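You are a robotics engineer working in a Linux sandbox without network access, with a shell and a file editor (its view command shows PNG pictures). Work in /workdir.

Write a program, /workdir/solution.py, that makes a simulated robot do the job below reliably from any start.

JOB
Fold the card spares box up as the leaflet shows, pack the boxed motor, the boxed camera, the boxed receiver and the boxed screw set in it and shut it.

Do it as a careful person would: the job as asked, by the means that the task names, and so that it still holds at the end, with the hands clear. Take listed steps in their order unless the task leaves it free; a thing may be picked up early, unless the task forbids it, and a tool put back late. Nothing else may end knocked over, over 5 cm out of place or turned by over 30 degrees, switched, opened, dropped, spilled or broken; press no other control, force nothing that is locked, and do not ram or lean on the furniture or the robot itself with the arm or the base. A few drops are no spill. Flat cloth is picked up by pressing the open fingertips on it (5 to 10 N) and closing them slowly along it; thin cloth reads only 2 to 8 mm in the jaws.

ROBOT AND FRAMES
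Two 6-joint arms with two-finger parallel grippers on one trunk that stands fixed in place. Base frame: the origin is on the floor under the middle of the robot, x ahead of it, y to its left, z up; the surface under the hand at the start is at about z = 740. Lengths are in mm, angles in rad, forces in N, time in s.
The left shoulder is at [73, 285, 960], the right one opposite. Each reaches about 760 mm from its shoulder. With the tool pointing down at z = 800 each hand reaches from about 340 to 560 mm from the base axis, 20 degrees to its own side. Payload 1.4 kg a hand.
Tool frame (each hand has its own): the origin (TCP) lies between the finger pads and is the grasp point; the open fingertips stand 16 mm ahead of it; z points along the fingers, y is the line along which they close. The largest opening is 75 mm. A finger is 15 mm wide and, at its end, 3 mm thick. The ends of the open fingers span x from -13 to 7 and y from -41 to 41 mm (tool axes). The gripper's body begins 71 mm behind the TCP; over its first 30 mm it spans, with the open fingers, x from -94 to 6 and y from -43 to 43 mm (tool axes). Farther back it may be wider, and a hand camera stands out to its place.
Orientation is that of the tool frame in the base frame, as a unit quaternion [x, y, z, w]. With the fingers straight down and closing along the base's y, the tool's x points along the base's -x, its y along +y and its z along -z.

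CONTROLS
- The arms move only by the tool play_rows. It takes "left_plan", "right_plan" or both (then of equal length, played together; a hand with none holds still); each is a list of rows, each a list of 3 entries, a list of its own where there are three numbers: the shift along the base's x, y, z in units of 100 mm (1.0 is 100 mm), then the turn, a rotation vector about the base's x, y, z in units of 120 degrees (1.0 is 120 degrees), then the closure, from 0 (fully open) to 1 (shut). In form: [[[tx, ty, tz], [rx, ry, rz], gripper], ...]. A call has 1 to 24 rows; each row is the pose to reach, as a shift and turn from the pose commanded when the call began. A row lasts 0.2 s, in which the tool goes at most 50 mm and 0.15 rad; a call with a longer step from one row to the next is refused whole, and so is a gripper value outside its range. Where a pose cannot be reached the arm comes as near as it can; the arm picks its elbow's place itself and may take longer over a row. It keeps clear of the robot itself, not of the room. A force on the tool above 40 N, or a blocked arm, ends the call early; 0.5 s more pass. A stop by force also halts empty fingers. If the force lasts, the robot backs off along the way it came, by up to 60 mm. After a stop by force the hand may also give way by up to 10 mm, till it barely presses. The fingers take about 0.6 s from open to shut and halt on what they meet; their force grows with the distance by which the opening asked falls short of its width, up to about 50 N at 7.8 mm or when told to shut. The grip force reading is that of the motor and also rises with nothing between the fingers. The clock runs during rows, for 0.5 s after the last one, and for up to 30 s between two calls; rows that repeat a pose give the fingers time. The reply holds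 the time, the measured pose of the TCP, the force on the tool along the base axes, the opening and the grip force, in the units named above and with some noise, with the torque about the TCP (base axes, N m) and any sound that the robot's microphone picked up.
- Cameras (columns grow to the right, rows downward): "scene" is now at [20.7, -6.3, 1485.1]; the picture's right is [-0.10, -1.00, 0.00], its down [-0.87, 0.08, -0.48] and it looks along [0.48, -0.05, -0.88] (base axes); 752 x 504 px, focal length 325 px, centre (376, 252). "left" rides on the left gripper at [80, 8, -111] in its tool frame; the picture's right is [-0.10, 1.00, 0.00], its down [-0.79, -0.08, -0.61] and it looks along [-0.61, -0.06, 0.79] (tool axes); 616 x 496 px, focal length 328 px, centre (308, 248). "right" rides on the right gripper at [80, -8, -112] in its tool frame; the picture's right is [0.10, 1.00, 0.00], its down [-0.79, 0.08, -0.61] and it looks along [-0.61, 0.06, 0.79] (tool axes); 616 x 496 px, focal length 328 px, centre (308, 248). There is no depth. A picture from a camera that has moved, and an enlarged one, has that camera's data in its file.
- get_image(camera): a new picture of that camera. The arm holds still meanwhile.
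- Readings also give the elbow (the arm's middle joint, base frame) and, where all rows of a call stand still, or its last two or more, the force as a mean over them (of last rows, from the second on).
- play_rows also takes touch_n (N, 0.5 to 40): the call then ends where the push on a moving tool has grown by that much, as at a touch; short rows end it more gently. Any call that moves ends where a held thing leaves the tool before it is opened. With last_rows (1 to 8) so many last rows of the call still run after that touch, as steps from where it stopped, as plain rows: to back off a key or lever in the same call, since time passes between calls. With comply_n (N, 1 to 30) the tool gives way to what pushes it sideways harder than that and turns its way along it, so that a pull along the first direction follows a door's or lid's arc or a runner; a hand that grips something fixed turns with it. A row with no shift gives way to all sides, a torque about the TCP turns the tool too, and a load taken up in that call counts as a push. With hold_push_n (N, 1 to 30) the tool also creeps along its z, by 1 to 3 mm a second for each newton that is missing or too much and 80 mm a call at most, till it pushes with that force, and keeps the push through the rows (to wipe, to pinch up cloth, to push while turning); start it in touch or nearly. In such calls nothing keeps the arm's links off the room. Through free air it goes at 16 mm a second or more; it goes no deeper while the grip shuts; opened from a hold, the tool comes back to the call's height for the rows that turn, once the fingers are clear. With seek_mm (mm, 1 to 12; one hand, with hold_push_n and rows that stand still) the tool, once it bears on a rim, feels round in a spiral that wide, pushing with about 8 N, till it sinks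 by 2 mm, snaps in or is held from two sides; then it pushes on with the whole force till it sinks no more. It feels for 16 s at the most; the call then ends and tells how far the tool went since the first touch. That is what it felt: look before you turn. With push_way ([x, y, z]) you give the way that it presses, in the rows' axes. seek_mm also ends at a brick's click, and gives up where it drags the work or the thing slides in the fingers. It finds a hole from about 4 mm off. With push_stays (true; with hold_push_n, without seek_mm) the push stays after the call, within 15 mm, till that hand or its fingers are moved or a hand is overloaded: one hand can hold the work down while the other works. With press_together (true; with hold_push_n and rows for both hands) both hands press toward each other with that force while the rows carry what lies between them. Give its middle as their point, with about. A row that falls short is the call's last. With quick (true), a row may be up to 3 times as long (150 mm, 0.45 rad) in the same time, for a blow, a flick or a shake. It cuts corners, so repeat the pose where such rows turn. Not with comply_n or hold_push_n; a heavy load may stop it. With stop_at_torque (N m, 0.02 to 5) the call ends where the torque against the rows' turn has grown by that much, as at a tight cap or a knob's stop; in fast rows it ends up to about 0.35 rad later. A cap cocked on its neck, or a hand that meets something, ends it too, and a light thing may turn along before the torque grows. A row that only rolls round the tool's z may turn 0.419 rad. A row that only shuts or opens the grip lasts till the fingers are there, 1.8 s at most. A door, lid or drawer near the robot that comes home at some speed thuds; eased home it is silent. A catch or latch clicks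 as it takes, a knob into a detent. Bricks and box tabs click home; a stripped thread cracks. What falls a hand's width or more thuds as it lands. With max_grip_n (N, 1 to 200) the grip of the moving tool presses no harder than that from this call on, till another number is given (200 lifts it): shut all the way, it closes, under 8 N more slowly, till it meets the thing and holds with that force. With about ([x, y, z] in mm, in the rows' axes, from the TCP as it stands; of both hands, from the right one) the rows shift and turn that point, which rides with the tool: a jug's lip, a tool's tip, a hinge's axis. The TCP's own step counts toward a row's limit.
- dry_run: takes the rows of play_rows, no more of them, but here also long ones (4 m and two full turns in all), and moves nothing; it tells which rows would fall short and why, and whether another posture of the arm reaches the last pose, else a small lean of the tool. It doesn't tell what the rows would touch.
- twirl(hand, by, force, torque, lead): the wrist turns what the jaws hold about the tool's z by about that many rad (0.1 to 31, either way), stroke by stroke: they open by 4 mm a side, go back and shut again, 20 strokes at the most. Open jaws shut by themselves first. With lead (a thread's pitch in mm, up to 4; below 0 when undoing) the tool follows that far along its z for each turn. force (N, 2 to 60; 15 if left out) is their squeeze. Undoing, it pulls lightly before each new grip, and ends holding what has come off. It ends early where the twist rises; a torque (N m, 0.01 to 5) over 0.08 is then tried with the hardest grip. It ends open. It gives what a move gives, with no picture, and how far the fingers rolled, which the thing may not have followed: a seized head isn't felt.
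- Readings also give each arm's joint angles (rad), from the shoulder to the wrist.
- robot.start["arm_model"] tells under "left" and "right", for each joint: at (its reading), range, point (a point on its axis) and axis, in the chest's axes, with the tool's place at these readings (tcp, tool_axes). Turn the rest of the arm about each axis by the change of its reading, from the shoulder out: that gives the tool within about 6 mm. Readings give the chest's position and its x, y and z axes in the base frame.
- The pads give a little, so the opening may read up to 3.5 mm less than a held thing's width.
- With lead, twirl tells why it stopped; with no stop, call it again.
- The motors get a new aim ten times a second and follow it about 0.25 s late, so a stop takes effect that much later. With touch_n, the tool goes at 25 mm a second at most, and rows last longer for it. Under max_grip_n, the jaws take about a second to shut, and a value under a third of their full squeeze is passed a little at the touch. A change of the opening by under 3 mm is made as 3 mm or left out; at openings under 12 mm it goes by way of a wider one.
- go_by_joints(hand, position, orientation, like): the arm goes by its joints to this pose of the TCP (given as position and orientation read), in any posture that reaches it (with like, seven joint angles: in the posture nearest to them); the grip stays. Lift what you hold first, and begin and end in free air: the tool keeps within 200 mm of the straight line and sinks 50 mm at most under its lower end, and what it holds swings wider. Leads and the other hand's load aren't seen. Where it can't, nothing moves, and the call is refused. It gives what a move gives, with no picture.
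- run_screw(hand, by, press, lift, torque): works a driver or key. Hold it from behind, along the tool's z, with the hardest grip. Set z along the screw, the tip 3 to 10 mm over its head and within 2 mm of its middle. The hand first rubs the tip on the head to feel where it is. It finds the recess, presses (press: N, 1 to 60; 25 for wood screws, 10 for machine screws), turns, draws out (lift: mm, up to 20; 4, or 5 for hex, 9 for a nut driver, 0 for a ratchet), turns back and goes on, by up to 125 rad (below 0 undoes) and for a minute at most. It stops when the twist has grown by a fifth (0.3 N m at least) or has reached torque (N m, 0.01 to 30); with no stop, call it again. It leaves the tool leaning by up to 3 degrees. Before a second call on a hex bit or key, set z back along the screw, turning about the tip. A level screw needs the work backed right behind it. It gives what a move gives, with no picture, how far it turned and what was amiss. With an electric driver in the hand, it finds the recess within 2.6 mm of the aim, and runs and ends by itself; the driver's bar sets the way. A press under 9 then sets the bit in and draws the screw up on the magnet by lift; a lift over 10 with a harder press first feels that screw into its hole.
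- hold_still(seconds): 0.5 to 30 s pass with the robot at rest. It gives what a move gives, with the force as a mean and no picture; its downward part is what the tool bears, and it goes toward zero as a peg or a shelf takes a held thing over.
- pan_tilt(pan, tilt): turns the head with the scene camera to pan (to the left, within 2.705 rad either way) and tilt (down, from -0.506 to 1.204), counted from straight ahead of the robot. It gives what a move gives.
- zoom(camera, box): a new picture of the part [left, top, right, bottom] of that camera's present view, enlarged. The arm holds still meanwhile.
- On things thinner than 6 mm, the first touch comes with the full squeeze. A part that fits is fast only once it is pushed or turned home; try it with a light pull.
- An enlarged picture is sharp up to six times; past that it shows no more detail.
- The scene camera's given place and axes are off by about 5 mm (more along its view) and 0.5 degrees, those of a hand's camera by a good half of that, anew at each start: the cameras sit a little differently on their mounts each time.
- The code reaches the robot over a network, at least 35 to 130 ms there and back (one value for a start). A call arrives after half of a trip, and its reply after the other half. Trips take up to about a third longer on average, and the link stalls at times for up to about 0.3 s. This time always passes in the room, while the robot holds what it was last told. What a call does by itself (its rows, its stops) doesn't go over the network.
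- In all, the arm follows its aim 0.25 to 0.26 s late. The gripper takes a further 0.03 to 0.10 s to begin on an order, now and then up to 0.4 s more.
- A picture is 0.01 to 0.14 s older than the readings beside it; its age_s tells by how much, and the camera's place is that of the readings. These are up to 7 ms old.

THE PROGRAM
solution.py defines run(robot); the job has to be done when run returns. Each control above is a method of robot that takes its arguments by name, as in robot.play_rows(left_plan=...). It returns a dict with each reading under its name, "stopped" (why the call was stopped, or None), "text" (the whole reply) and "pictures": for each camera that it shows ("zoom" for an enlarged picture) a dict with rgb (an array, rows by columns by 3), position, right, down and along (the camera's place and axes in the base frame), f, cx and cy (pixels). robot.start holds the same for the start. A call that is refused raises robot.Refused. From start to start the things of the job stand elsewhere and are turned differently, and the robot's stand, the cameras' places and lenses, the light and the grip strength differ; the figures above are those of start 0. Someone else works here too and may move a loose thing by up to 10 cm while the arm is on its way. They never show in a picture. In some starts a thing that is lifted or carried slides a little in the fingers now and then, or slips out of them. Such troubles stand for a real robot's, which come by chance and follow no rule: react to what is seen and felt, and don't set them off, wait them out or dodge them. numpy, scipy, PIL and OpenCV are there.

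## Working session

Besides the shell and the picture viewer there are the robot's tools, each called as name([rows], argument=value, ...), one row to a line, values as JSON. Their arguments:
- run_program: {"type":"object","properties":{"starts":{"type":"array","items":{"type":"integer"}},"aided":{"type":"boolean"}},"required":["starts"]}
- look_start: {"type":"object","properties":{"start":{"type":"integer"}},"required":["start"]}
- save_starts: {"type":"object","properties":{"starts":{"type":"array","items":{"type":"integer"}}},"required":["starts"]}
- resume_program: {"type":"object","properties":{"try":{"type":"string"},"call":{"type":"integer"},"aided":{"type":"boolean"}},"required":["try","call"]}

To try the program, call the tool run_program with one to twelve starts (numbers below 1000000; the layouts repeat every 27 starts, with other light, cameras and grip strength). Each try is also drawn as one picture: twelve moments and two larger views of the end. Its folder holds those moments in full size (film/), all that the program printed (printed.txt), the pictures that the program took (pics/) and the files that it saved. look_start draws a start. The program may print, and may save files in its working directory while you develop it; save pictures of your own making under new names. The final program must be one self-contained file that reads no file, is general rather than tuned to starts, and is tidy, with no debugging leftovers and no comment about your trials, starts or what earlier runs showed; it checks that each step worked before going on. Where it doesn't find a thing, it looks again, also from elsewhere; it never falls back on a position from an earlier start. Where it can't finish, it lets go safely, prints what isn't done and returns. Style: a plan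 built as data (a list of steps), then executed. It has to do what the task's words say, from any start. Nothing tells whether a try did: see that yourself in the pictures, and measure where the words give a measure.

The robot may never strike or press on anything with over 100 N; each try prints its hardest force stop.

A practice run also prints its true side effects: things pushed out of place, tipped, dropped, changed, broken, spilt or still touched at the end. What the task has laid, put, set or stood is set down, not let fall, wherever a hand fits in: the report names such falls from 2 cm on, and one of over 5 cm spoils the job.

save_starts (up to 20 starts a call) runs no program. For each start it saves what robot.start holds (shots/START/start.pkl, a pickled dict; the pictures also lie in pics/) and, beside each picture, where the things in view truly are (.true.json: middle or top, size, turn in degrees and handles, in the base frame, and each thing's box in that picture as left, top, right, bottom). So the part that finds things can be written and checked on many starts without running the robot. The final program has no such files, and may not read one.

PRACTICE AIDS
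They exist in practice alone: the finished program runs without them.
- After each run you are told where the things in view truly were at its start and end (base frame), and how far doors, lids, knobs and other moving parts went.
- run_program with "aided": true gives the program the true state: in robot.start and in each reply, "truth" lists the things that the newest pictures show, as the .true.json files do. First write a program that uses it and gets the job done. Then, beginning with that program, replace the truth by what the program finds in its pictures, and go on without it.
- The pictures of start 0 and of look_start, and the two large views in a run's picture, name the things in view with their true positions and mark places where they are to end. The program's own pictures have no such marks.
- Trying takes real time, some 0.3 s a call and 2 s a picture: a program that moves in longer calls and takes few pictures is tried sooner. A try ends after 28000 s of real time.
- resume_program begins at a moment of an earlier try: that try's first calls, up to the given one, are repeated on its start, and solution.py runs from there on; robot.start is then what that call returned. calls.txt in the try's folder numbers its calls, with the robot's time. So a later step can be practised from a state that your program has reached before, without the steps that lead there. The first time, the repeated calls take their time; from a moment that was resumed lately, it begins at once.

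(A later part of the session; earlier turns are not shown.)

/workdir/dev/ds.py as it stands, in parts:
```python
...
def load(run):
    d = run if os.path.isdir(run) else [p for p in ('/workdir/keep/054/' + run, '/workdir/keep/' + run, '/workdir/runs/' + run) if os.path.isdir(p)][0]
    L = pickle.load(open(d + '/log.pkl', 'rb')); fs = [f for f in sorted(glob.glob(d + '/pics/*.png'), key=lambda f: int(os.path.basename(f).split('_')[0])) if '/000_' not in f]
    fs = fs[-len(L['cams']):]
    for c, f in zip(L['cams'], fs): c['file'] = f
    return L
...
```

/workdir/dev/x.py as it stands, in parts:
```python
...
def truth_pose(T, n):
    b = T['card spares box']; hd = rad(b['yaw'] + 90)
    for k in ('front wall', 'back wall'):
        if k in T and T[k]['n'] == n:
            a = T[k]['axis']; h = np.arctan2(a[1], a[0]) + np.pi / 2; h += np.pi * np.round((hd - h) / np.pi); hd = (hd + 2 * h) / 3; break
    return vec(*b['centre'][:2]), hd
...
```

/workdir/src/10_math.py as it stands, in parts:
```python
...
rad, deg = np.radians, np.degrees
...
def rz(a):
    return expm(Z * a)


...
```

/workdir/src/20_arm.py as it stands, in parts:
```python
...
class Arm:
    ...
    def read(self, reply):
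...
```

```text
truly, parts that move: card spares box right back ear turns from 90 (shut) to 0 (open) degrees: 0 at the start, -26.7 to 172 on the way, 89.3 at the end; card spares box right lid wing turns from 90 (shut) to 0 (open) degrees: 0 at the start, 0 to 149.6 on the way, 87.9 at the end; card spares box front wall turns from 90 (shut) to 0 (open) degrees: -0 at the start, -0.1 to 93.5 on the way, 89.4 at the end; card spares box right side turns from 90 (shut) to 0 (open) degrees: 0 at the start, 0 to 147 on the way, 89.7 at the end; card spares box wall top turns from 90 (shut) to 0 (open) degrees: -0 at the start, -1.5 to 97.7 on the way, 93.8 at the end; card spares box right front ear turns from 90 (shut) to 0 (open) degrees: -0 at the start, -26.2 to 158.1 on the way, 89.6 at the end; card spares box back wall turns from 90 (shut) to 0 (open) degrees: -0 at the start, -0 to 90.7 on the way, 87.2 at the end; card spares box inner wall turns from 90 (shut) to 0 (open) degrees: 0 at the start, -1.5 to 109.4 on the way, 86.6 at the end
lay the blank straight: the fingertips did not catch the blank's edges

start 9: the program ran to its end; ended at 1215 s after 483 calls; force stops 0; side effects: none; picture: runs/070_start9/film.png
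truly, at the start (base frame, mm): card spares box middle [368.0, 89.0, 741.0], turned -88.0 degrees; boxed motor middle [225.0, -135.0, 759.0], turned -100.0 degrees; card spares box inside top [369.0, 89.0, 743.0], turned -88.0 degrees; boxed camera middle [215.0, -224.0, 758.0], turned -93.0 degrees; boxed receiver middle [316.0, -147.0, 754.0], turned -100.0 degrees; boxed screw set middle [306.0, -236.0, 755.0], turned -92.0 degrees; card spares box right front ear middle [271.0, -34.0, 741.0], turned to -0.0 degrees (shut 90.0, open 0.0); card spares box front wall middle [269.0, 85.0, 741.0], turned to -0.0 degrees (shut 90.0, open 0.0); card spares box wall top middle [243.0, 84.0, 741.0], turned to -0.0 degrees (shut 90.0, open 0.0); card spares box inner wall middle [217.0, 83.0, 741.0], turned to 0.0 degrees (shut 90.0, open 0.0); card spares box right side middle [373.0, -30.0, 741.0], turned to 0.0 degrees (shut 90.0, open 0.0); order tray middle [265.0, -185.0, 745.0], turned -96.0 degrees; card spares box left front ear middle [261.0, 204.0, 741.0], turned to -0.0 degrees (shut 90.0, open 0.0); card spares box right back ear middle [471.0, -26.0, 741.0], turned to 0.0 degrees (shut 90.0, open 0.0); card spares box back wall middle [467.0, 93.0, 741.0], turned to -0.0 degrees (shut 90.0, open 0.0); card spares box left side middle [363.0, 208.0, 741.0], turned to 0.0 degrees (shut 90.0, open 0.0)
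truly, at the end (base frame, mm): card spares box middle [357.0, 78.0, 741.0], turned -86.0 degrees; card spares box inside top [359.0, 78.0, 743.0], turned -86.0 degrees; boxed receiver middle [391.0, 119.0, 753.0], turned -87.0 degrees; boxed screw set middle [395.0, 43.0, 754.0], turned -87.0 degrees; card spares box left side middle [351.0, 174.0, 764.0], turned to 89.8 degrees (shut 90.0, open 0.0); card spares box left lid wing middle [356.0, 170.0, 767.0], turned to 88.2 degrees (shut 90.0, open 0.0); order tray middle [265.0, -185.0, 745.0], turned -96.0 degrees; landing pad middle [507.0, -363.0, 764.0], its own corners [[516.0, -369.0, 741.0], [433.0, -275.0, 750.0], [496.0, -312.0, 830.0], [611.0, -477.0, 741.0]], 19% lying open; card spares box left back ear middle [426.0, 153.0, 764.0], turned to 89.4 degrees (shut 90.0, open 0.0); card spares box wall top middle [284.0, 73.0, 787.0], turned to 88.6 degrees (shut 90.0, open 0.0); card spares box lid middle [364.0, 78.0, 784.0], turned to 94.5 degrees (shut 90.0, open 0.0); card spares box inner wall middle [287.0, 73.0, 765.0], turned to 91.9 degrees (shut 90.0, open 0.0); card spares box lid flap middle [292.0, 74.0, 764.0], turned to 83.5 degrees (shut 90.0, open 0.0); card spares box front wall middle [281.0, 73.0, 764.0], turned to 89.4 degrees (shut 90.0, open 0.0); blue club t-shirt middle [542.0, 526.0, 779.0], its own corners (two of the hem, then the upper outer ends) [[547.0, 607.0, 746.0], [565.0, 531.0, 745.0], [444.0, 510.0, 745.0], [615.0, 587.0, 747.0]], the middle of its top edge [489.0, 434.0, 746.0], 17% lying open; card spares box back wall middle [435.0, 83.0, 764.0], turned to 87.3 degrees (shut 90.0, open 0.0)
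truly, parts that move: card spares box right front ear turns from 90 (shut) to 0 (open) degrees: -0 at the start, -26.3 to 156.3 on the way, 89.6 at the end; card spares box front wall turns from 90 (shut) to 0 (open) degrees: -0 at the start, -0 to 96.8 on the way, 89.4 at the end; card spares box wall top turns from 90 (shut) to 0 (open) degrees: -0 at the start, -0 to 97.8 on the way, 88.6 at the end; card spares box inner wall turns from 90 (shut) to 0 (open) degrees: 0 at the start, 0 to 109.5 on the way, 91.9 at the end; card spares box right side turns from 90 (shut) to 0 (open) degrees: 0 at the start, 0 to 147 on the way, 89.4 at the end; card spares box left front ear turns from 90 (shut) to 0 (open) degrees: -0 at the start, -19.8 to 139 on the way, 89.6 at the end; card spares box right back ear turns from 90 (shut) to 0 (open) degrees: 0 at the start, -26.8 to 168.9 on the way, 89.3 at the end; card spares box back wall turns from 90 (shut) to 0 (open) degrees: -0 at the start, -0.2 to 90.6 on the way, 87.3 at the end
pack the boxed camera: the right hand did not get hold of the boxed camera
pack the boxed camera: the right hand did not get hold of the boxed camera

start 25: the program ran to its end; ended at 1215 s after 470 calls; force stops 0; side effects: none; picture: runs/070_start25/film.png
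truly, at the start (base frame, mm): card spares box middle [390.0, 115.0, 741.0], turned -105.0 degrees; boxed motor middle [301.0, -103.0, 759.0], turned -93.0 degrees; card spares box inside top [391.0, 115.0, 743.0], turned -105.0 degrees; boxed camera middle [302.0, -193.0, 758.0], turned -86.0 degrees; boxed receiver middle [393.0, -104.0, 754.0], turned -93.0 degrees; boxed screw set middle [394.0, -194.0, 755.0], turned -86.0 degrees; card spares box right front ear middle [261.0, 26.0, 741.0], turned to -0.0 degrees (shut 90.0, open 0.0); card spares box front wall middle [294.0, 140.0, 741.0], turned to -0.0 degrees (shut 90.0, open 0.0); card spares box wall top middle [269.0, 147.0, 741.0], turned to -0.0 degrees (shut 90.0, open 0.0); card spares box right side middle [360.0, 0.0, 741.0], turned to 0.0 degrees (shut 90.0, open 0.0); card spares box inner wall middle [244.0, 153.0, 741.0], turned to 0.0 degrees (shut 90.0, open 0.0); order tray middle [348.0, -148.0, 745.0], turned -89.0 degrees; card spares box right back ear middle [455.0, -25.0, 741.0], turned to 0.0 degrees (shut 90.0, open 0.0); card spares box left front ear middle [321.0, 256.0, 741.0], turned to -0.0 degrees (shut 90.0, open 0.0); card spares box back wall middle [486.0, 90.0, 741.0], turned to -0.0 degrees (shut 90.0, open 0.0); card spares box left side middle [420.0, 231.0, 741.0], turned to 0.0 degrees (shut 90.0, open 0.0)
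truly, at the end (base frame, mm): card spares box middle [345.0, 103.0, 741.0], turned -81.0 degrees; boxed motor middle [320.0, 137.0, 758.0], turned -80.0 degrees; card spares box inside top [347.0, 103.0, 743.0], turned -81.0 degrees; boxed receiver middle [375.0, 146.0, 753.0], turned -80.0 degrees; boxed screw set middle [386.0, 72.0, 754.0], turned -81.0 degrees; card spares box left side middle [330.0, 198.0, 764.0], turned to 89.9 degrees (shut 90.0, open 0.0); card spares box left lid wing middle [335.0, 195.0, 767.0], turned to 88.2 degrees (shut 90.0, open 0.0); card spares box left front ear middle [262.0, 158.0, 764.0], turned to 89.6 degrees (shut 90.0, open 0.0); card spares box left back ear middle [406.0, 185.0, 764.0], turned to 89.4 degrees (shut 90.0, open 0.0); order tray middle [326.0, -153.0, 745.0], turned -80.0 degrees; card spares box lid middle [352.0, 104.0, 784.0], turned to 94.5 degrees (shut 90.0, open 0.0); card spares box wall top middle [273.0, 91.0, 786.0], turned to 93.8 degrees (shut 90.0, open 0.0); card spares box lid flap middle [281.0, 92.0, 764.0], turned to 83.4 degrees (shut 90.0, open 0.0); card spares box inner wall middle [276.0, 91.0, 764.0], turned to 86.7 degrees (shut 90.0, open 0.0); landing pad middle [557.0, -313.0, 764.0], its own corners [[566.0, -319.0, 741.0], [483.0, -225.0, 750.0], [546.0, -262.0, 830.0], [661.0, -427.0, 741.0]], 19% lying open; card spares box front wall middle [270.0, 90.0, 764.0], turned to 89.4 degrees (shut 90.0, open 0.0)
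truly, parts that move: card spares box right front ear turns from 90 (shut) to 0 (open) degrees: -0 at the start, -27.6 to 160.4 on the way, 89.6 at the end; card spares box front wall turns from 90 (shut) to 0 (open) degrees: -0 at the start, -0 to 97.3 on the way, 89.4 at the end; card spares box wall top turns from 90 (shut) to 0 (open) degrees: -0 at the start, -0 to 97.5 on the way, 93.8 at the end; card spares box right side turns from 90 (shut) to 0 (open) degrees: 0 at the start, -0.1 to 147.5 on the way, 89.7 at the end; card spares box inner wall turns from 90 (shut) to 0 (open) degrees: 0 at the start, 0 to 109.5 on the way, 86.7 at the end; card spares box right back ear turns from 90 (shut) to 0 (open) degrees: 0 at the start, -27.8 to 165.7 on the way, 89.4 at the end; card spares box left front ear turns from 90 (shut) to 0 (open) degrees: -0 at the start, -20 to 137.2 on the way, 89.6 at the end; card spares box back wall turns from 90 (shut) to 0 (open) degrees: -0 at the start, -0 to 90.7 on the way, 87.2 at the end

start 16: the program ran to its end; ended at 1187 s after 463 calls; force stops 0; side effects: none; picture: runs/070_start16/film.png
truly, at the start (base frame, mm): card spares box middle [453.0, 171.0, 741.0], turned -73.0 degrees; boxed motor middle [362.0, -68.0, 759.0], turned -96.0 degrees; card spares box inside top [454.0, 171.0, 743.0], turned -73.0 degrees; boxed camera middle [359.0, -158.0, 758.0], turned -89.0 degrees; boxed receiver middle [454.0, -74.0, 754.0], turned -96.0 degrees; boxed screw set middle [451.0, -164.0, 755.0], turned -89.0 degrees; card spares box inner wall middle [308.0, 127.0, 741.0], turned to 0.0 degrees (shut 90.0, open 0.0); card spares box wall top middle [333.0, 134.0, 741.0], turned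 to -0.0 degrees (shut 90.0, open 0.0); card spares box front wall middle [358.0, 142.0, 741.0], turned to -0.0 degrees (shut 90.0, open 0.0); card spares box right front ear middle [390.0, 27.0, 741.0], turned to -0.0 degrees (shut 90.0, open 0.0); card spares box left front ear middle [321.0, 255.0, 741.0], turned to -0.0 degrees (shut 90.0, open 0.0); card spares box right side middle [487.0, 57.0, 741.0], turned to 0.0 degrees (shut 90.0, open 0.0); card spares box left side middle [418.0, 285.0, 741.0], turned to 0.0 degrees (shut 90.0, open 0.0); order tray middle [407.0, -116.0, 745.0], turned -92.0 degrees; card spares box back wall middle [548.0, 200.0, 741.0], turned to -0.0 degrees (shut 90.0, open 0.0); card spares box right back ear middle [581.0, 86.0, 741.0], turned to 0.0 degrees (shut 90.0, open 0.0)
truly, at the end (base frame, mm): card spares box middle [348.0, 138.0, 741.0], turned -78.0 degrees; card spares box inside top [350.0, 139.0, 743.0], turned -78.0 degrees; boxed receiver middle [373.0, 189.0, 753.0], turned -79.0 degrees; boxed screw set middle [390.0, 119.0, 754.0], turned -71.0 degrees; card spares box left side middle [328.0, 233.0, 764.0], turned to 89.7 degrees (shut 90.0, open 0.0); card spares box left lid wing middle [334.0, 230.0, 766.0], turned to 88.6 degrees (shut 90.0, open 0.0); card spares box left back ear middle [405.0, 224.0, 764.0], turned to 89.4 degrees (shut 90.0, open 0.0); card spares box left front ear middle [262.0, 189.0, 764.0], turned to 89.6 degrees (shut 90.0, open 0.0); card spares box lid middle [355.0, 140.0, 783.0], turned to 95.2 degrees (shut 90.0, open 0.0); card spares box wall top middle [277.0, 123.0, 787.0], turned to 88.5 degrees (shut 90.0, open 0.0); card spares box inner wall middle [280.0, 124.0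, 765.0], turned to 92.0 degrees (shut 90.0, open 0.0); card spares box lid flap middle [284.0, 125.0, 762.0], turned to 82.6 degrees (shut 90.0, open 0.0); card spares box front wall middle [273.0, 122.0, 764.0], turned to 89.4 degrees (shut 90.0, open 0.0); card spares box back wall middle [424.0, 155.0, 764.0], turned to 87.4 degrees (shut 90.0, open 0.0); order tray middle [406.0, -116.0, 745.0], turned -92.0 degrees; card spares box right front ear middle [291.0, 56.0, 764.0], turned to 89.6 degrees (shut 90.0, open 0.0)
truly, parts that move: card spares box inner wall turns from 90 (shut) to 0 (open) degrees: 0 at the start, 0 to 110.4 on the way, 92 at the end; card spares box wall top turns from 90 (shut) to 0 (open) degrees: -0 at the start, -0 to 96.5 on the way, 88.5 at the end; card spares box front wall turns from 90 (shut) to 0 (open) degrees: -0 at the start, -0 to 96.4 on the way, 89.4 at the end; card spares box right front ear turns from 90 (shut) to 0 (open) degrees: -0 at the start, -25.9 to 158.9 on the way, 89.6 at the end; card spares box left front ear turns from 90 (shut) to 0 (open) degrees: -0 at the start, -20.6 to 140.5 on the way, 89.6 at the end; card spares box right side turns from 90 (shut) to 0 (open) degrees: 0 at the start, 0 to 146.9 on the way, 89.7 at the end; card spares box left side turns from 90 (shut) to 0 (open) degrees: 0 at the start, 0 to 145.1 on the way, 89.7 at the end; card spares box back wall turns from 90 (shut) to 0 (open) degrees: -0 at the start, -0.2 to 90.7 on the way, 87.4 at the end

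start 19: the program ran to its end; ended at 1588 s after 620 calls; force stops 1, the hardest at 40 N; side effects: none; picture: runs/070_start19/film.png
truly, at the start (base frame, mm): card spares box middle [456.0, 191.0, 741.0], turned -72.0 degrees; boxed motor middle [353.0, -53.0, 759.0], turned -101.0 degrees; card spares box inside top [458.0, 192.0, 743.0], turned -72.0 degrees; boxed camera middle [342.0, -142.0, 758.0], turned -93.0 degrees; boxed receiver middle [445.0, -66.0, 754.0], turned -101.0 degrees; boxed screw set middle [433.0, -155.0, 755.0], turned -93.0 degrees; card spares box inner wall middle [314.0, 144.0, 741.0], turned to 0.0 degrees (shut 90.0, open 0.0); card spares box wall top middle [338.0, 152.0, 741.0], turned to -0.0 degrees (shut 90.0, open 0.0); card spares box front wall middle [362.0, 160.0, 741.0], turned to -0.0 degrees (shut 90.0, open 0.0); card spares box right front ear middle [398.0, 46.0, 741.0], turned to -0.0 degrees (shut 90.0, open 0.0); card spares box left front ear middle [322.0, 272.0, 741.0], turned to -0.0 degrees (shut 90.0, open 0.0); card spares box right side middle [494.0, 78.0, 741.0], turned to 0.0 degrees (shut 90.0, open 0.0); order tray middle [393.0, -104.0, 745.0], turned -97.0 degrees; card spares box left side middle [419.0, 304.0, 741.0], turned to 0.0 degrees (shut 90.0, open 0.0); card spares box back wall middle [551.0, 223.0, 741.0], turned to -0.0 degrees (shut 90.0, open 0.0); card spares box right back ear middle [588.0, 110.0, 741.0], turned to 0.0 degrees (shut 90.0, open 0.0)
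truly, at the end (base frame, mm): card spares box middle [375.0, 148.0, 741.0], turned -67.0 degrees; boxed motor middle [347.0, 176.0, 758.0], turned -68.0 degrees; card spares box inside top [376.0, 149.0, 743.0], turned -67.0 degrees; boxed camera middle [371.0, 111.0, 757.0], turned -66.0 degrees; boxed receiver middle [390.0, 199.0, 753.0], turned -68.0 degrees; boxed screw set middle [421.0, 128.0, 754.0], turned -67.0 degrees; card spares box left lid wing middle [439.0, 277.0, 850.0], turned to 88.3 degrees (shut 90.0, open 0.0); card spares box lid flap middle [494.0, 200.0, 924.0], turned to 61.1 degrees (shut 90.0, open 0.0); card spares box left side middle [336.0, 238.0, 764.0], turned to 86.6 degrees (shut 90.0, open 0.0); card spares box left back ear middle [413.0, 244.0, 765.0], turned to 88.9 degrees (shut 90.0, open 0.0); card spares box lid middle [490.0, 198.0, 843.0], turned to 30.8 degrees (shut 90.0, open 0.0); card spares box left front ear middle [276.0, 181.0, 766.0], turned to 82.4 degrees (shut 90.0, open 0.0); card spares box inner wall middle [293.0, 112.0, 785.0], turned to 66.5 degrees (shut 90.0, open 0.0); card spares box back wall middle [460.0, 185.0, 757.0], turned to 44.9 degrees (shut 90.0, open 0.0); card spares box wall top middle [273.0, 104.0, 774.0], turned to 53.6 degrees (shut 90.0, open 0.0); card spares box front wall middle [289.0, 111.0, 756.0], turned to 40.3 degrees (shut 90.0, open 0.0)
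truly, parts that move: card spares box inner wall turns from 90 (shut) to 0 (open) degrees: 0 at the start, 0 to 112 on the way, 66.5 at the end; card spares box wall top turns from 90 (shut) to 0 (open) degrees: -0 at the start, -0 to 97.7 on the way, 53.6 at the end; card spares box front wall turns from 90 (shut) to 0 (open) degrees: -0 at the start, -0 to 99.2 on the way, 40.3 at the end; card spares box right front ear turns from 90 (shut) to 0 (open) degrees: -0 at the start, -26.5 to 154.8 on the way, 83.9 at the end; card spares box left front ear turns from 90 (shut) to 0 (open) degrees: -0 at the start, -21.8 to 139.3 on the way, 82.4 at the end; card spares box right side turns from 90 (shut) to 0 (open) degrees: 0 at the start, 0 to 147.2 on the way, 87.9 at the end; card spares box left side turns from 90 (shut) to 0 (open) degrees: 0 at the start, 0 to 145.5 on the way, 86.6 at the end; card spares box back wall turns from 90 (shut) to 0 (open) degrees: -0 at the start, -0.1 to 90.9 on the way, 44.9 at the end
shut the lid: the tuck did not go in behind the front wall
stand the lid up again: stopped in row 3 (left hand): the force on the tool passed its limit at 40 N (the readings are from after the stop); the commanded pose is now the measured one
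shut the lid: the tuck did not go in behind the front wall
lay the lid back: the right hand did not get hold of the front wall
lay the lid back: the right hand did not get hold of the front wall
lay the lid back: the right hand did not get hold of the front wall
shut the lid: the right hand did not get hold of the front wall

start 21: the program ran to its end; ended at 1212 s after 465 calls; force stops 0; side effects: none; picture: runs/070_start21/film.png
truly, at the start (base frame, mm): card spares box middle [414.0, 203.0, 741.0], turned -99.0 degrees; boxed motor middle [284.0, -38.0, 759.0], turned -101.0 degrees; card spares box inside top [416.0, 202.0, 743.0], turned -99.0 degrees; boxed camera middle [273.0, -127.0, 758.0], turned -93.0 degrees; boxed receiver middle [375.0, -51.0, 754.0], turned -101.0 degrees; boxed screw set middle [364.0, -140.0, 755.0], turned -93.0 degrees; order tray middle [324.0, -89.0, 745.0], turned -97.0 degrees; card spares box front wall middle [316.0, 219.0, 741.0], turned to -0.0 degrees (shut 90.0, open 0.0); card spares box wall top middle [290.0, 223.0, 741.0], turned to -0.0 degrees (shut 90.0, open 0.0); card spares box inner wall middle [265.0, 227.0, 741.0], turned to 0.0 degrees (shut 90.0, open 0.0); card spares box right front ear middle [294.0, 102.0, 741.0], turned to -0.0 degrees (shut 90.0, open 0.0); card spares box left front ear middle [332.0, 336.0, 741.0], turned to -0.0 degrees (shut 90.0, open 0.0); card spares box right side middle [395.0, 85.0, 741.0], turned to 0.0 degrees (shut 90.0, open 0.0); card spares box left side middle [433.0, 320.0, 741.0], turned to 0.0 degrees (shut 90.0, open 0.0); card spares box back wall middle [512.0, 187.0, 741.0], turned to -0.0 degrees (shut 90.0, open 0.0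); card spares box right back ear middle [492.0, 70.0, 741.0], turned to 0.0 degrees (shut 90.0, open 0.0)
truly, at the end (base frame, mm): card spares box middle [361.0, 179.0, 741.0], turned -75.0 degrees; card spares box inside top [363.0, 180.0, 743.0], turned -75.0 degrees; boxed receiver middle [386.0, 227.0, 753.0], turned -75.0 degrees; card spares box left lid wing middle [343.0, 270.0, 766.0], turned to 87.6 degrees (shut 90.0, open 0.0); card spares box left side middle [337.0, 273.0, 764.0], turned to 89.6 degrees (shut 90.0, open 0.0); card spares box left front ear middle [273.0, 227.0, 764.0], turned to 89.6 degrees (shut 90.0, open 0.0); card spares box left back ear middle [414.0, 267.0, 764.0], turned to 89.4 degrees (shut 90.0, open 0.0); card spares box wall top middle [290.0, 161.0, 787.0], turned to 89.9 degrees (shut 90.0, open 0.0); card spares box lid middle [368.0, 181.0, 784.0], turned to 95.0 degrees (shut 90.0, open 0.0); card spares box inner wall middle [293.0, 162.0, 764.0], turned to 90.6 degrees (shut 90.0, open 0.0); card spares box lid flap middle [298.0, 163.0, 762.0], turned to 82.9 degrees (shut 90.0, open 0.0); card spares box front wall middle [287.0, 160.0, 764.0], turned to 89.4 degrees (shut 90.0, open 0.0); card spares box back wall middle [436.0, 199.0, 764.0], turned to 87.3 degrees (shut 90.0, open 0.0); card spares box right front ear middle [307.0, 95.0, 764.0], turned to 89.6 degrees (shut 90.0, open 0.0); card spares box right back ear middle [450.0, 129.0, 764.0], turned to 89.4 degrees (shut 90.0, open 0.0); card spares box right lid wing middle [389.0, 91.0, 766.0], turned to 87.6 degrees (shut 90.0, open 0.0)
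truly, parts that move: card spares box front wall turns from 90 (shut) to 0 (open) degrees: -0 at the start, -0 to 97.3 on the way, 89.4 at the end; card spares box wall top turns from 90 (shut) to 0 (open) degrees: -0 at the start, -0 to 97.6 on the way, 89.9 at the end; card spares box inner wall turns from 90 (shut) to 0 (open) degrees: 0 at the start, 0 to 108.5 on the way, 90.6 at the end; card spares box right front ear turns from 90 (shut) to 0 (open) degrees: -0 at the start, -26.9 to 154.9 on the way, 89.6 at the end; card spares box left front ear turns from 90 (shut) to 0 (open) degrees: -0 at the start, -24.3 to 143.3 on the way, 89.6 at the end; card spares box right side turns from 90 (shut) to 0 (open) degrees: 0 at the start, 0 to 147.2 on the way, 89.6 at the end; card spares box left side turns from 90 (shut) to 0 (open) degrees: 0 at the start, -0.1 to 146.4 on the way, 89.6 at the end; card spares box back wall turns from 90 (shut) to 0 (open) degrees: -0 at the start, -0.1 to 90.9 on the way, 87.3 at the end

start 11: the program ran to its end; ended at 1188 s after 473 calls; force stops 0; side effects: none; picture: runs/070_start11/film.png
truly, at the start (base frame, mm): card spares box middle [358.0, 63.0, 741.0], turned -81.0 degrees; boxed motor middle [243.0, -161.0, 759.0], turned -93.0 degrees; card spares box inside top [359.0, 64.0, 743.0], turned -81.0 degrees; boxed camera middle [244.0, -251.0, 758.0], turned -86.0 degrees; boxed receiver middle [335.0, -162.0, 754.0], turned -93.0 degrees; boxed screw set middle [336.0, -252.0, 755.0], turned -85.0 degrees; order tray middle [290.0, -207.0, 745.0], turned -89.0 degrees; card spares box front wall middle [260.0, 47.0, 741.0], turned to -0.0 degrees (shut 90.0, open 0.0); card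 spares box wall top middle [234.0, 43.0, 741.0], turned to -0.0 degrees (shut 90.0, open 0.0); card spares box right front ear middle [276.0, -71.0, 741.0], turned to -0.0 degrees (shut 90.0, open 0.0); card spares box inner wall middle [209.0, 39.0, 741.0], turned to 0.0 degrees (shut 90.0, open 0.0); card spares box right side middle [377.0, -54.0, 741.0], turned to 0.0 degrees (shut 90.0, open 0.0); card spares box left front ear middle [238.0, 164.0, 741.0], turned to -0.0 degrees (shut 90.0, open 0.0); card spares box left side middle [339.0, 181.0, 741.0], turned to 0.0 degrees (shut 90.0, open 0.0); card spares box back wall middle [456.0, 79.0, 741.0], turned to -0.0 degrees (shut 90.0, open 0.0); landing pad middle [507.0, -363.0, 764.0], its own corners [[516.0, -369.0, 741.0], [433.0, -275.0, 750.0], [496.0, -312.0, 830.0], [611.0, -477.0, 741.0]], 19% lying open
truly, at the end (base frame, mm): card spares box middle [352.0, 46.0, 741.0], turned -91.0 degrees; boxed motor middle [331.0, 82.0, 758.0], turned -90.0 degrees; card spares box inside top [354.0, 46.0, 743.0], turned -91.0 degrees; boxed camera middle [333.0, 12.0, 757.0], turned -91.0 degrees; boxed receiver middle [388.0, 83.0, 753.0], turned -91.0 degrees; boxed screw set middle [386.0, 6.0, 754.0], turned -91.0 degrees; order tray middle [290.0, -206.0, 745.0], turned -89.0 degrees; card spares box left side middle [355.0, 143.0, 764.0], turned to 89.5 degrees (shut 90.0, open 0.0); card spares box left lid wing middle [359.0, 139.0, 769.0], turned to 87.9 degrees (shut 90.0, open 0.0); landing pad middle [507.0, -363.0, 764.0], its own corners [[516.0, -369.0, 741.0], [433.0, -275.0, 750.0], [496.0, -312.0, 830.0], [611.0, -477.0, 741.0]], 19% lying open; card spares box left back ear middle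 [427.0, 116.0, 764.0], turned to 89.4 degrees (shut 90.0, open 0.0); blue club t-shirt middle [542.0, 526.0, 779.0], its own corners (two of the hem, then the upper outer ends) [[547.0, 607.0, 746.0], [565.0, 531.0, 745.0], [444.0, 510.0, 745.0], [615.0, 587.0, 747.0]], the middle of its top edge [489.0, 434.0, 746.0], 17% lying open; card spares box wall top middle [279.0, 48.0, 787.0], turned to 87.3 degrees (shut 90.0, open 0.0); card spares box right side middle [350.0, -51.0, 764.0], turned to 89.2 degrees (shut 90.0, open 0.0); shirt tub middle [532.0, 535.0, 782.0], turned 180.0 degrees; card spares box right lid wing middle [355.0, -47.0, 769.0], turned to 87.5 degrees (shut 90.0, open 0.0)
truly, parts that move: card spares box front wall turns from 90 (shut) to 0 (open) degrees: -0 at the start, -0 to 95.2 on the way, 89.4 at the end; card spares box wall top turns from 90 (shut) to 0 (open) degrees: -0 at the start, -0 to 97.6 on the way, 87.3 at the end; card spares box right front ear turns from 90 (shut) to 0 (open) degrees: -0 at the start, -20.3 to 155.2 on the way, 89.6 at the end; card spares box inner wall turns from 90 (shut) to 0 (open) degrees: 0 at the start, 0 to 113.4 on the way, 93.2 at the end; card spares box right side turns from 90 (shut) to 0 (open) degrees: 0 at the start, -0.1 to 145 on the way, 89.2 at the end; card spares box left front ear turns from 90 (shut) to 0 (open) degrees: -0 at the start, -19.8 to 140.2 on the way, 89.6 at the end; card spares box left side turns from 90 (shut) to 0 (open) degrees: 0 at the start, 0 to 144.8 on the way, 89.5 at the end; card spares box back wall turns from 90 (shut) to 0 (open) degrees: -0 at the start, -0.1 to 90.7 on the way, 87.2 at the end

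start 14: the program ran to its end; ended at 1145 s after 451 calls; force stops 0; side effects: none; picture: runs/070_start14/film.png
truly, at the start (base frame, mm): card spares box middle [431.0, 114.0, 741.0], turned -85.0 degrees; boxed motor middle [316.0, -97.0, 759.0], turned -92.0 degrees; card spares box inside top [433.0, 114.0, 743.0], turned -85.0 degrees; boxed camera middle [319.0, -187.0, 758.0], turned -85.0 degrees; boxed receiver middle [408.0, -96.0, 754.0], turned -92.0 degrees; boxed screw set middle [411.0, -186.0, 755.0], turned -85.0 degrees; order tray middle [364.0, -141.0, 745.0], turned -89.0 degrees; card spares box right front ear middle [340.0, -13.0, 741.0], turned to -0.0 degrees (shut 90.0, open 0.0); card spares box wall top middle [306.0, 104.0, 741.0], turned to -0.0 degrees (shut 90.0, open 0.0); card spares box front wall middle [332.0, 106.0, 741.0], turned to -0.0 degrees (shut 90.0, open 0.0); card spares box inner wall middle [281.0, 101.0, 741.0], turned to 0.0 degrees (shut 90.0, open 0.0); card spares box left front ear middle [320.0, 224.0, 741.0], turned to -0.0 degrees (shut 90.0, open 0.0); card spares box right side middle [441.0, -5.0, 741.0], turned to 0.0 degrees (shut 90.0, open 0.0); card spares box left side middle [421.0, 233.0, 741.0], turned to 0.0 degrees (shut 90.0, open 0.0); card spares box right back ear middle [539.0, 4.0, 741.0], turned to 0.0 degrees (shut 90.0, open 0.0); landing pad middle [607.0, -313.0, 764.0], its own corners [[616.0, -319.0, 741.0], [533.0, -225.0, 750.0], [596.0, -262.0, 830.0], [711.0, -427.0, 741.0]], 19% lying open
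truly, at the end (base frame, mm): card spares box middle [344.0, 114.0, 741.0], turned -82.0 degrees; boxed motor middle [319.0, 148.0, 758.0], turned -82.0 degrees; card spares box inside top [346.0, 114.0, 743.0], turned -82.0 degrees; boxed receiver middle [375.0, 157.0, 753.0], turned -82.0 degrees; boxed screw set middle [384.0, 80.0, 754.0], turned -82.0 degrees; card spares box left side middle [330.0, 210.0, 764.0], turned to 90.0 degrees (shut 90.0, open 0.0); card spares box left lid wing middle [336.0, 206.0, 766.0], turned to 88.3 degrees (shut 90.0, open 0.0); card spares box left back ear middle [407.0, 195.0, 764.0], turned to 89.4 degrees (shut 90.0, open 0.0); card spares box lid middle [351.0, 115.0, 783.0], turned to 95.2 degrees (shut 90.0, open 0.0); card spares box wall top middle [271.0, 104.0, 786.0], turned to 93.8 degrees (shut 90.0, open 0.0); order tray middle [364.0, -141.0, 745.0], turned -89.0 degrees; card spares box inner wall middle [275.0, 104.0, 764.0], turned to 86.8 degrees (shut 90.0, open 0.0); card spares box front wall middle [268.0, 103.0, 764.0], turned to 89.4 degrees (shut 90.0, open 0.0); card spares box lid flap middle [279.0, 105.0, 762.0], turned to 82.6 degrees (shut 90.0, open 0.0); card spares box back wall middle [421.0, 125.0, 764.0], turned to 87.3 degrees (shut 90.0, open 0.0); card spares box right front ear middle [281.0, 36.0, 764.0], turned to 89.6 degrees (shut 90.0, open 0.0)
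truly, parts that move: card spares box right front ear turns from 90 (shut) to 0 (open) degrees: -0 at the start, -25.6 to 156.4 on the way, 89.6 at the end; card spares box wall top turns from 90 (shut) to 0 (open) degrees: -0 at the start, -0 to 97.4 on the way, 93.8 at the end; card spares box front wall turns from 90 (shut) to 0 (open) degrees: -0 at the start, -0 to 96.8 on the way, 89.4 at the end; card spares box inner wall turns from 90 (shut) to 0 (open) degrees: 0 at the start, 0 to 108.8 on the way, 86.8 at the end; card spares box left front ear turns from 90 (shut) to 0 (open) degrees: -0 at the start, -21.4 to 139.8 on the way, 89.6 at the end; card spares box right side turns from 90 (shut) to 0 (open) degrees: 0 at the start, -0.1 to 146.8 on the way, 89.7 at the end; card spares box left side turns from 90 (shut) to 0 (open) degrees: 0 at the start, 0 to 145.4 on the way, 90 at the end; card spares box right back ear turns from 90 (shut) to 0 (open) degrees: 0 at the start, -26.1 to 171.6 on the way, 89.4 at the end
```

```bash
cd /workdir; mkdir -p keep/070 && cp -r runs/070_* keep/070/
for s in 22 10 9 25 16 21 11 14 19; do echo "== $s"; X='120 \| above \| astride \| held \| before \| off \| pressed' dev/sh 070_start$s '^MARK shut the lid 0' 14 | grep "alone\|backed\|sweep\|^[0-9]* in \|#\|FAIL" | cut -c1-150; done
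```

```text
== 22
421 alone  lid=59 | L [ 59 62 160] l5,41 F[ 1 -1 -1] R [-45 -32 122] l-5,-43 o23.8 F[3 2 1]
426 backed  lid=62 | L [39 0 71] l27,40 F[0 0 5] R [-42 -33 122] l-6,-43 o23.8 F[4 1 0]
432 sweep  lf=110 | L [38 -2 70] l28,40 F[ 2 1 12] R [-59 7 66] l-16,-39 F[-1 2 -1]
434 in  B=87 lbe=89 lid=88 lf=95 | L [31 -1 52] l6,30 F[ 5 -1 14] R [-69 2 49] l-22,-39 F[-1 3 -3]
== 10
471 alone  lid=64 lf=58 | L [ 57 63 162] l7,41 F[ 0 -1 -1] R [-46 -32 114] l-4,-43 o21.0 F[3 2 0]
476 backed  B=90 | L [41 -1 69] l27,40 F[0 0 4] R [-45 -31 114] l-5,-43 o20.7 F[2 1 0]
482 sweep  lf=108 | L [39 -3 68] l27,40 F[ 4 0 10] R [-61 5 64] l-15,-39 F[-2 0 0]
484 in  lid=82 rbe=91 | L [26 -3 54] l8,31 F[ 7 -1 14] R [-70 0 45] l-22,-38 F[-2 2 -1]
== 9
453 alone  lid=60 | L [ 51 58 155] l5,41 F[ 1 0 -2] R [-40 -35 123] l-6,-43 o23.5 F[2 1 1]
458 backed  lid=63 | L [39 -3 69] l27,41 F[1 0 4] R [-40 -34 123] l-7,-43 o23.5 F[ 2 3 -1]
464 sweep  lf=108 | L [37 -5 69] l27,41 F[6 1 9] R [-62 6 61] l-15,-39 F[-4 0 1]
466 in  B=87 lbe=89 lid=88 lf=91 | L [30 -4 52] l6,31 F[ 6 0 17] R [-71 1 51] l-22,-39 F[-3 0 -1]
== 25
437 alone  lid=56 lf=69 | L [ 57 60 158] l7,41 F[ 0 0 -2] R [-48 -30 121] l-5,-44 o23.5 F[3 1 1]
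442 backed  lid=62 lf=57 | L [35 -1 71] l27,41 F[0 0 5] R [-44 -31 121] l-7,-43 o23.5 F[2 1 0]
448 sweep  lf=98 | L [32 -2 71] l28,41 F[ 7 0 10] R [-70 7 65] l-13,-39 F[-3 1 -3]
451 sweep  lf=111 | L [31 -4 70] l28,42 F[6 0 8] R [-66 5 65] l-14,-38 F[-4 0 -2]
453 in  lid=87 lf=93 | L [22 -3 52] l7,31 F[ 6 -2 14] R [-78 5 52] l-20,-39 F[-3 0 -2]
== 16
433 alone  lid=56 | L [ 50 60 157] l6,41 F[-1 -2 -1] R [-49 -32 121] l-5,-43 o23.8 F[3 2 2]
438 backed  lid=64 lf=56 | L [39 1 67] l25,39 F[ 0 -1 3] R [-45 -32 121] l-7,-43 o23.5 F[2 1 0]
444 sweep  lf=105 | L [38 1 65] l26,39 F[5 0 9] R [-65 5 63] l-15,-39 F[-2 2 -2]
446 in  B=87 lbe=89 lid=89 lf=89 rbe=89 | L [30 2 48] l4,29 F[ 5 -2 13] R [-74 3 48] l-21,-39 F[-3 2 -2]
== 21
435 alone  lid=59 | L [ 43 62 158] l2,41 F[ 0 0 -2] R [-46 -33 119] l-3,-43 o23.7 F[3 1 1]
440 backed  B=87 lid=64 lf=57 rbe=93 | L [39 0 76] l28,41 F[-2 -1 8] R [-40 -32 120] l-6,-43 o23.5 F[4 2 0]
446 sweep  lf=110 | L [37 -2 76] l29,41 F[ 2 1 10] R [-54 6 66] l-16,-39 F[0 2 0]
448 in  lbe=89 lid=86 lf=96 | L [28 -1 57] l8,30 F[ 2 1 19] R [-66 1 51] l-23,-39 F[ 1 2 -2]
== 11
443 alone  lid=60 | L [ 55 60 157] l5,41 F[-2 -2 -2] R [-36 -32 126] l-6,-43 o23.8 F[2 1 1]
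448 backed  | L [45 -4 73] l28,41 F[-1 0 7] R [-36 -32 125] l-6,-43 o23.8 F[3 1 0]
454 sweep  lf=109 | L [43 -5 73] l29,41 F[ 5 0 10] R [-58 9 66] l-15,-39 F[-3 1 0]
456 in  B=86 lbe=89 lid=86 lf=91 | L [36 -4 56] l8,30 F[ 4 -1 19] R [-68 6 56] l-22,-39 F[-3 0 1]
== 14
421 alone  in=103 lid=58 | L [ 55 57 156] l6,41 F[ 0 0 -2] R [-47 -32 122] l-5,-43 o23.5 F[3 3 2]
426 backed  lid=62 | L [32 -2 71] l27,40 F[ 0 -1 8] R [-44 -33 121] l-6,-43 o23.5 F[ 3 2 -1]
432 sweep  lf=106 | L [29 -4 70] l28,40 F[ 4 1 12] R [-64 5 60] l-14,-38 F[-2 1 -1]
434 in  lid=83 lf=100 | L [18 -4 51] l8,31 F[ 5 -2 16] R [-72 3 50] l-21,-39 F[-2 2 0]
== 19
435 alone  lid=56 | L [ 54 59 160] l6,41 F[ 1 -1 -2] R [-37 -33 123] l-7,-43 o23.7 F[4 1 1]
440 backed  lid=61 | L [39 0 65] l28,39 F[ 0 -2 4] R [-35 -31 124] l-8,-43 o23.7 F[4 1 0]
446 sweep  B=85 lbe=89 lid=77 lf=96 | L [37 5 55] l27,37 F[3 1 4] R [-81 3 54] l-10,-37 F[-4 2 0]
449 sweep  lid=88 lf=45 | L [38 6 51] l27,37 F[4 0 4] R [-75 12 66] l-11,-40 F[-4 1 1]
452 sweep  | L [42 7 48] l26,36 F[ 5 -1 4] R [-71 7 66] l-11,-40 F[-5 1 2]
FAILED shut the lid the tuck did not go in behind the front wall
```

```bash
cd /workdir && dev/sh 070_start19 '^MARK shut the lid 0' 60 | cut -c1-170; cat dev/m.py | head -20
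```

```text
M shut the lid 0
416 HELD 369,177,10 m0.81 err -2,-1,-0.0 p0/0 F=90 top=78 in=103 B=41 lid=-2 tk=55 L=90 lfe=90 lbe=94 lw=88 R=90 rfe=90 rbe=92 rw=87
423 120   lid=27 lf=55  | L [ 44 55 118] l-1,38 F[ 5 3 -1] R [-75 -60 39] l1,-56 o8.5 F[-2 -1 7]
426 HELD 356,170,15 m0.65 err -2,-1,-0.2 p-0/0 in=100 B=90(77!) lid=18(34!) tk=55(50!) 
M leant
430 above  B=90 lid=17 | L [ 58 52 117] l4,38 F[ 3 0 -1] R [ 28 -32 213] l1,-45 o23.7 F[-4 -2 0]
432 astride  lid=28 | L [ 55 52 117] l5,38 F[ 2 1 -2] R [ 23 -33 170] l2,-43 o23.7 F[8 2 1]
435 alone  lid=56 | L [ 54 59 160] l6,41 F[ 1 -1 -2] R [-37 -33 123] l-7,-43 o23.7 F[4 1 1]
440 backed  lid=61 | L [39 0 65] l28,39 F[ 0 -2 4] R [-35 -31 124] l-8,-43 o23.7 F[4 1 0]
442 held  | L [39 0 65] l28,39 F[ 1 -2 3] R [-37 -29 143] l-7,-44 o23.7 F[-1 0 -2]
M low
444 before  lid=64 lf=60 | L [41 4 62] l27,38 F[0 0 2] R [-107 7 90] l1,-37 F[ 0 -1 2]
446 sweep  B=85 lbe=89 lid=77 lf=96 | L [37 5 55] l27,37 F[3 1 4] R [-81 3 54] l-10,-37 F[-4 2 0]
449 sweep  lid=88 lf=45 | L [38 6 51] l27,37 F[4 0 4] R [-75 12 66] l-11,-40 F[-4 1 1]
452 sweep  | L [42 7 48] l26,36 F[ 5 -1 4] R [-71 7 66] l-11,-40 F[-5 1 2]
FAILED shut the lid the tuck did not go in behind the front wall
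457 LOOK 349,162,14 m0.83 err -0,-1,0.1 B=52(64!) lid=52(39!) 
M lay the lid back 0
464 HELD 339,167,-4 m0.73 err -1,-1,-0.1 p0/0 in=103 B=51(64!) lid=38 tk=51 lw=95 rbe=89 
466 HELD 361,160,-9 m0.71 err 1,-1,0.2 p-0/0 B=51(64!) 
473 back  lf=54 | L [176 41 6] l-26,1 F[-3 1 3] R [-74 -61 36] l1,-56 o8.9 F[-3 -4 8]
479 LOOK 360,160,-9 m0.70 err -1,-1,-0.3 B=5 lid=8 lw=88 
M stand the lid up again 0
486 HELD 358,160,-7 m0.75 err -1,-1,0.0 p11/11 
 # 490 stopped in row 3 (left hand): the force on the tool passed its limit at 40 N (the readings are from after the stop)
FAILED stand the lid up again stopped in row 3 (left hand): the force on the tool passed its limit at 40 N (the readings are from after the stop)
496 LOOK 354,159,-7 m0.71 err -1,-1,0.2 B=8 lid=13 rw=84
M stand the lid up again 1
503 HELD 354,162,-8 m0.72 err -0,-1,0.2 p9/9 top=75 
518 LOOK 345,157,-15 m0.67 err -1,-1,0.1 B=26 lid=23(39!) tk=56 lw=88(81!) rw=89
M stand the lid up again 2
525 HELD 354,161,-7 m0.73 err -1,-0,0.3 p3/2 in=107 B=40(27!) lid=36 tk=52 lw=85 rw=86
540 LOOK 345,160,-15 m0.71 err -1,-1,0.1 top=70 B=45 lid=24 tk=56 lw=88 
M shut the lid 1
547 HELD 368,177,10 m0.81 err -1,0,-0.1 p-0/0 in=111 tk=52 
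553 120  B=89 lid=37 | L [61 49 78] l-1,38 F[5 1 0] R [-75 -62 38] l1,-56 o8.1 F[-2 -1 5]
556 HELD 373,175,14 m0.68 err 9,3,-0.0 p1/0 top=53(80!) in=66(100!) B=86 tk=44 rfe=86 
M leant
560 above  in=66 lfe=86 lid=40 lf=48 | L [57 47 73] l3,37 F[4 1 0] R [ -6 -29 195] l-1,-45 o21.5 F[-1 0 0]
562 astride  B=82 lid=55 | L [54 48 71] l3,36 F[ 3 2 -1] R [-24 -31 150] l0,-43 o21.5 F[5 1 2]
565 alone  lid=69 top=53 | L [ 54 57 114] l5,38 F[ 1 0 -2] R [-48 -32 117] l-4,-43 o21.5 F[3 1 1]
570 backed  | L [37 0 69] l27,40 F[-1 -2 5] R [-43 -31 118] l-6,-43 o21.5 F[5 2 0]
572 held  | L [37 0 68] l27,40 F[-1 0 5] R [-42 -28 141] l-6,-44 o21.5 F[ 1 0 -2]
M low
574 before  F=52 | L [37 0 68] l27,40 F[-2 -2 6] R [-106 8 90] l0,-38 F[ 1 -1 1]
576 sweep  lf=105 | L [35 -2 67] l27,40 F[2 1 9] R [-69 9 63] l-13,-39 F[-3 2 0]
579 sweep  | L [37 2 64] l26,38 F[6 0 9] R [-69 9 65] l-13,-39 F[-5 2 1]
582 sweep  | L [37 2 64] l26,38 F[6 2 9] R [-69 6 67] l-12,-39 F[-7 2 3]
FAILED shut the lid the tuck did not go in behind the front wall
587 LOOK 362,172,15 m0.55 err -1,-0,-0.3 F=52(90!) top=53(80!) in=66(100!) B=47 lid=32 tk=61(55!) rfe=90 
M lay the lid back 0
FAILED lay the lid back the right hand did not get hold of the front wall
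595 LOOK 359,165,19 m0.64 err -0,-0,0.2 F=44(90!) top=53(80!) in=66(100!) B=46(51!) tk=61 L=87 lfe=84(90!) 
M lay the lid back 1
FAILED lay the lid back the right hand did not get hold of the front wall
603 LOOK 358,162,19 m0.60 err -0,1,-0.2 F=42(90!) top=54(80!) in=66(100!) lfe=83(90!) 
M lay the lid back 2
FAILED lay the lid back the right hand did not get hold of the front wall
611 LOOK 358,160,20 m0.63 err -0,2,-0.5 F=40(90!) top=54(80!) in=66(100!) lfe=82(90!) 
M shut the lid 2
#!/usr/bin/env python3
"""montage: m.py RUN cols width names..."""
import sys, glob
from PIL import Image, ImageDraw
run=(glob.glob('/workdir/runs/'+sys.argv[1]) or [None])[0] or sorted(glob.glob('/workdir/runs/%s*'%('' if sys.argv[1]=='last' else sys.argv[1])),key=lambda p:int(p.split('/')[-1].split('_')[0]))[-1]
cols=int(sys.argv[2]); w=int(sys.argv[3]); fs=[]
for n in sys.argv[4:] or ['*']:
    if n.startswith('f'): fs+=sorted(glob.glob(run+'/film/%s*.png'%n[1:]))
    elif '-' in n and n[0].isdigit():
        a,b=map(int,n.split('-')); fs+=[f for f in sorted(glob.glob(run+'/pics/*.png')) if a<=int(f.split('/')[-1].split('_')[0])<=b]
    elif n.isdigit(): fs+=sorted(glob.glob(run+'/pics/%03d_*.png'%int(n)))
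    elif n.startswith('/'): fs+=sorted(glob.glob(run+n))
    else: fs+=[f for f in sorted(glob.glob(run+'/pics/*%s*.png'%n)) if '/000_' not in f]
ims=[Image.open(f).convert('RGB') for f in fs]
h=int(w*min(i.height/i.width for i in ims))
W=Image.new('RGB',(w*cols,h*((len(ims)+cols-1)//cols)))
for k,(f,i) in enumerate(zip(fs,ims)):
    s=min(w/i.width,h/i.height); i=i.resize((int(i.width*s),int(i.height*s)),Image.LANCZOS)
    d=ImageDraw.Draw(i); t=f.split('/')[-1][:-4]; d.rectangle([0,0,6*len(t)+4,12],fill='black'); d.text((2,0),t,fill='yellow')
    W.paste(i,((k%cols)*w,(k//cols)*h))
```

```bash
cd /workdir && cat > dev/bx.py <<'E'
"""bx.py RUN...: true box shift (u, v, turn) at each picture of the shut, against the first look after 'leant'"""
import sys
exec(open('/workdir/dev/ds.py').read())
exec(open('/workdir/dev/x.py').read().split('def tname')[0])
for run in sys.argv[1:]:
    L=pickle.load(open(sorted(glob.glob('/workdir/runs/%s'%run))[-1]+'/log.pkl','rb')); out=[]; ref=None
    for c in L['cams']:
        if not any(k in c['step'] for k in ('shut the lid 0','leant','low')) or c['tag']=='look' : 
            if ref is not None: break
            continue
        m,hd=truth_pose(c['T'],c['n'])
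        if ref is None: ref=(m,hd)
        d=(m-ref[0])@rz(ref[1])[:2,:2]; T=c['T']
        out.append('%s %.0f,%.0f,%.0f'%(c['tag'][:5],*d,deg(hd-ref[1])))
    print(run[-7:],' | '.join(out[1:11]))
E
python3 dev/bx.py $(cd runs; ls -d 070_start{22,10,9,25,16,21,11,14,19}) $(cd runs; ls -d 069_start{13,22,19,26})
```

```text
start10 120 0,0,1 | held -14,-8,6 | above -14,-8,7 | astri -14,-8,7 | alone -14,-8,7 | backe -14,-8,7 | held -14,-8,7 | befor -14,-8,7 | sweep -14,-8,7 | in -19,-9,8
start11 120 -2,1,1 | held -11,-4,6 | above -13,-4,6 | astri -13,-4,6 | alone -13,-4,6 | backe -13,-4,6 | held -13,-4,6 | befor -13,-4,6 | sweep -13,-4,6 | in -13,-5,7
start14 120 -3,3,2 | held -13,-1,6 | above -15,-1,6 | astri -15,-1,6 | alone -15,-1,6 | backe -15,-1,6 | held -15,-1,6 | befor -15,-1,6 | sweep -15,-1,6 | in -17,-2,7
start16 120 0,0,0 | held -10,-3,5 | above -11,-4,6 | astri -11,-4,6 | alone -11,-4,6 | backe -11,-4,6 | held -11,-4,6 | befor -11,-4,6 | sweep -12,-4,6 | in -16,-6,7
start19 120 -2,0,0 | held -13,-4,5 | above -14,-4,6 | astri -17,-6,5 | alone -31,-9,0 | backe -31,-9,0 | held -31,-9,0 | befor -31,-9,0 | sweep -26,-8,1 | sweep -24,-7,2
start21 120 -1,0,0 | held -3,-1,2 | above -5,-2,2 | astri -5,-3,2 | alone -5,-2,2 | backe -4,-2,2 | held -4,-2,2 | befor -4,-2,2 | sweep -4,-2,2 | in -4,-3,2
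start22 120 -1,0,1 | held -12,-5,5 | above -13,-5,6 | astri -13,-5,6 | alone -13,-5,6 | backe -13,-5,6 | held -13,-5,6 | befor -13,-5,6 | sweep -13,-5,6 | in -14,-6,7
start25 120 -1,1,1 | held -15,-4,7 | above -16,-5,7 | astri -16,-5,7 | alone -16,-5,7 | backe -16,-5,7 | held -16,-5,7 | befor -16,-5,7 | sweep -16,-5,7 | sweep -20,-8,9
_start9 120 -2,1,1 | held -11,-3,5 | above -12,-4,6 | astri -13,-4,6 | alone -13,-4,6 | backe -13,-4,6 | held -13,-4,6 | befor -13,-4,6 | sweep -13,-5,6 | in -14,-6,7
start13 120 -2,1,0 | held -5,-0,2 | above -7,-1,3 | astri -7,-1,4 | alone -7,-1,4 | backe -7,-1,4 | held -7,-1,4 | befor -7,-1,4 | sweep -7,-1,4 | sweep -7,-1,4
start19 120 0,0,0 | held -1,-1,1 | above -2,-1,2 | astri -2,-1,2 | alone -2,-1,2 | backe -2,-1,2 | held -2,-1,2 | befor -2,-1,2 | sweep -2,-1,2 | sweep -2,-1,2
start22 120 -0,-1,0 | held -1,-1,1 | above -2,-2,1 | astri -2,-2,1 | alone -2,-2,1 | backe -2,-2,1 | held -2,-2,1 | befor -2,-2,1 | sweep -2,-2,1 | sweep -2,-2,1
start26 120 -1,1,1 | held -2,0,2 | above -3,0,2 | astri -3,-1,2 | alone -3,-1,2 | backe -3,-1,2 | held -3,-1,2 | befor -3,0,2 | sweep -3,0,2 | sweep -3,0,2
```

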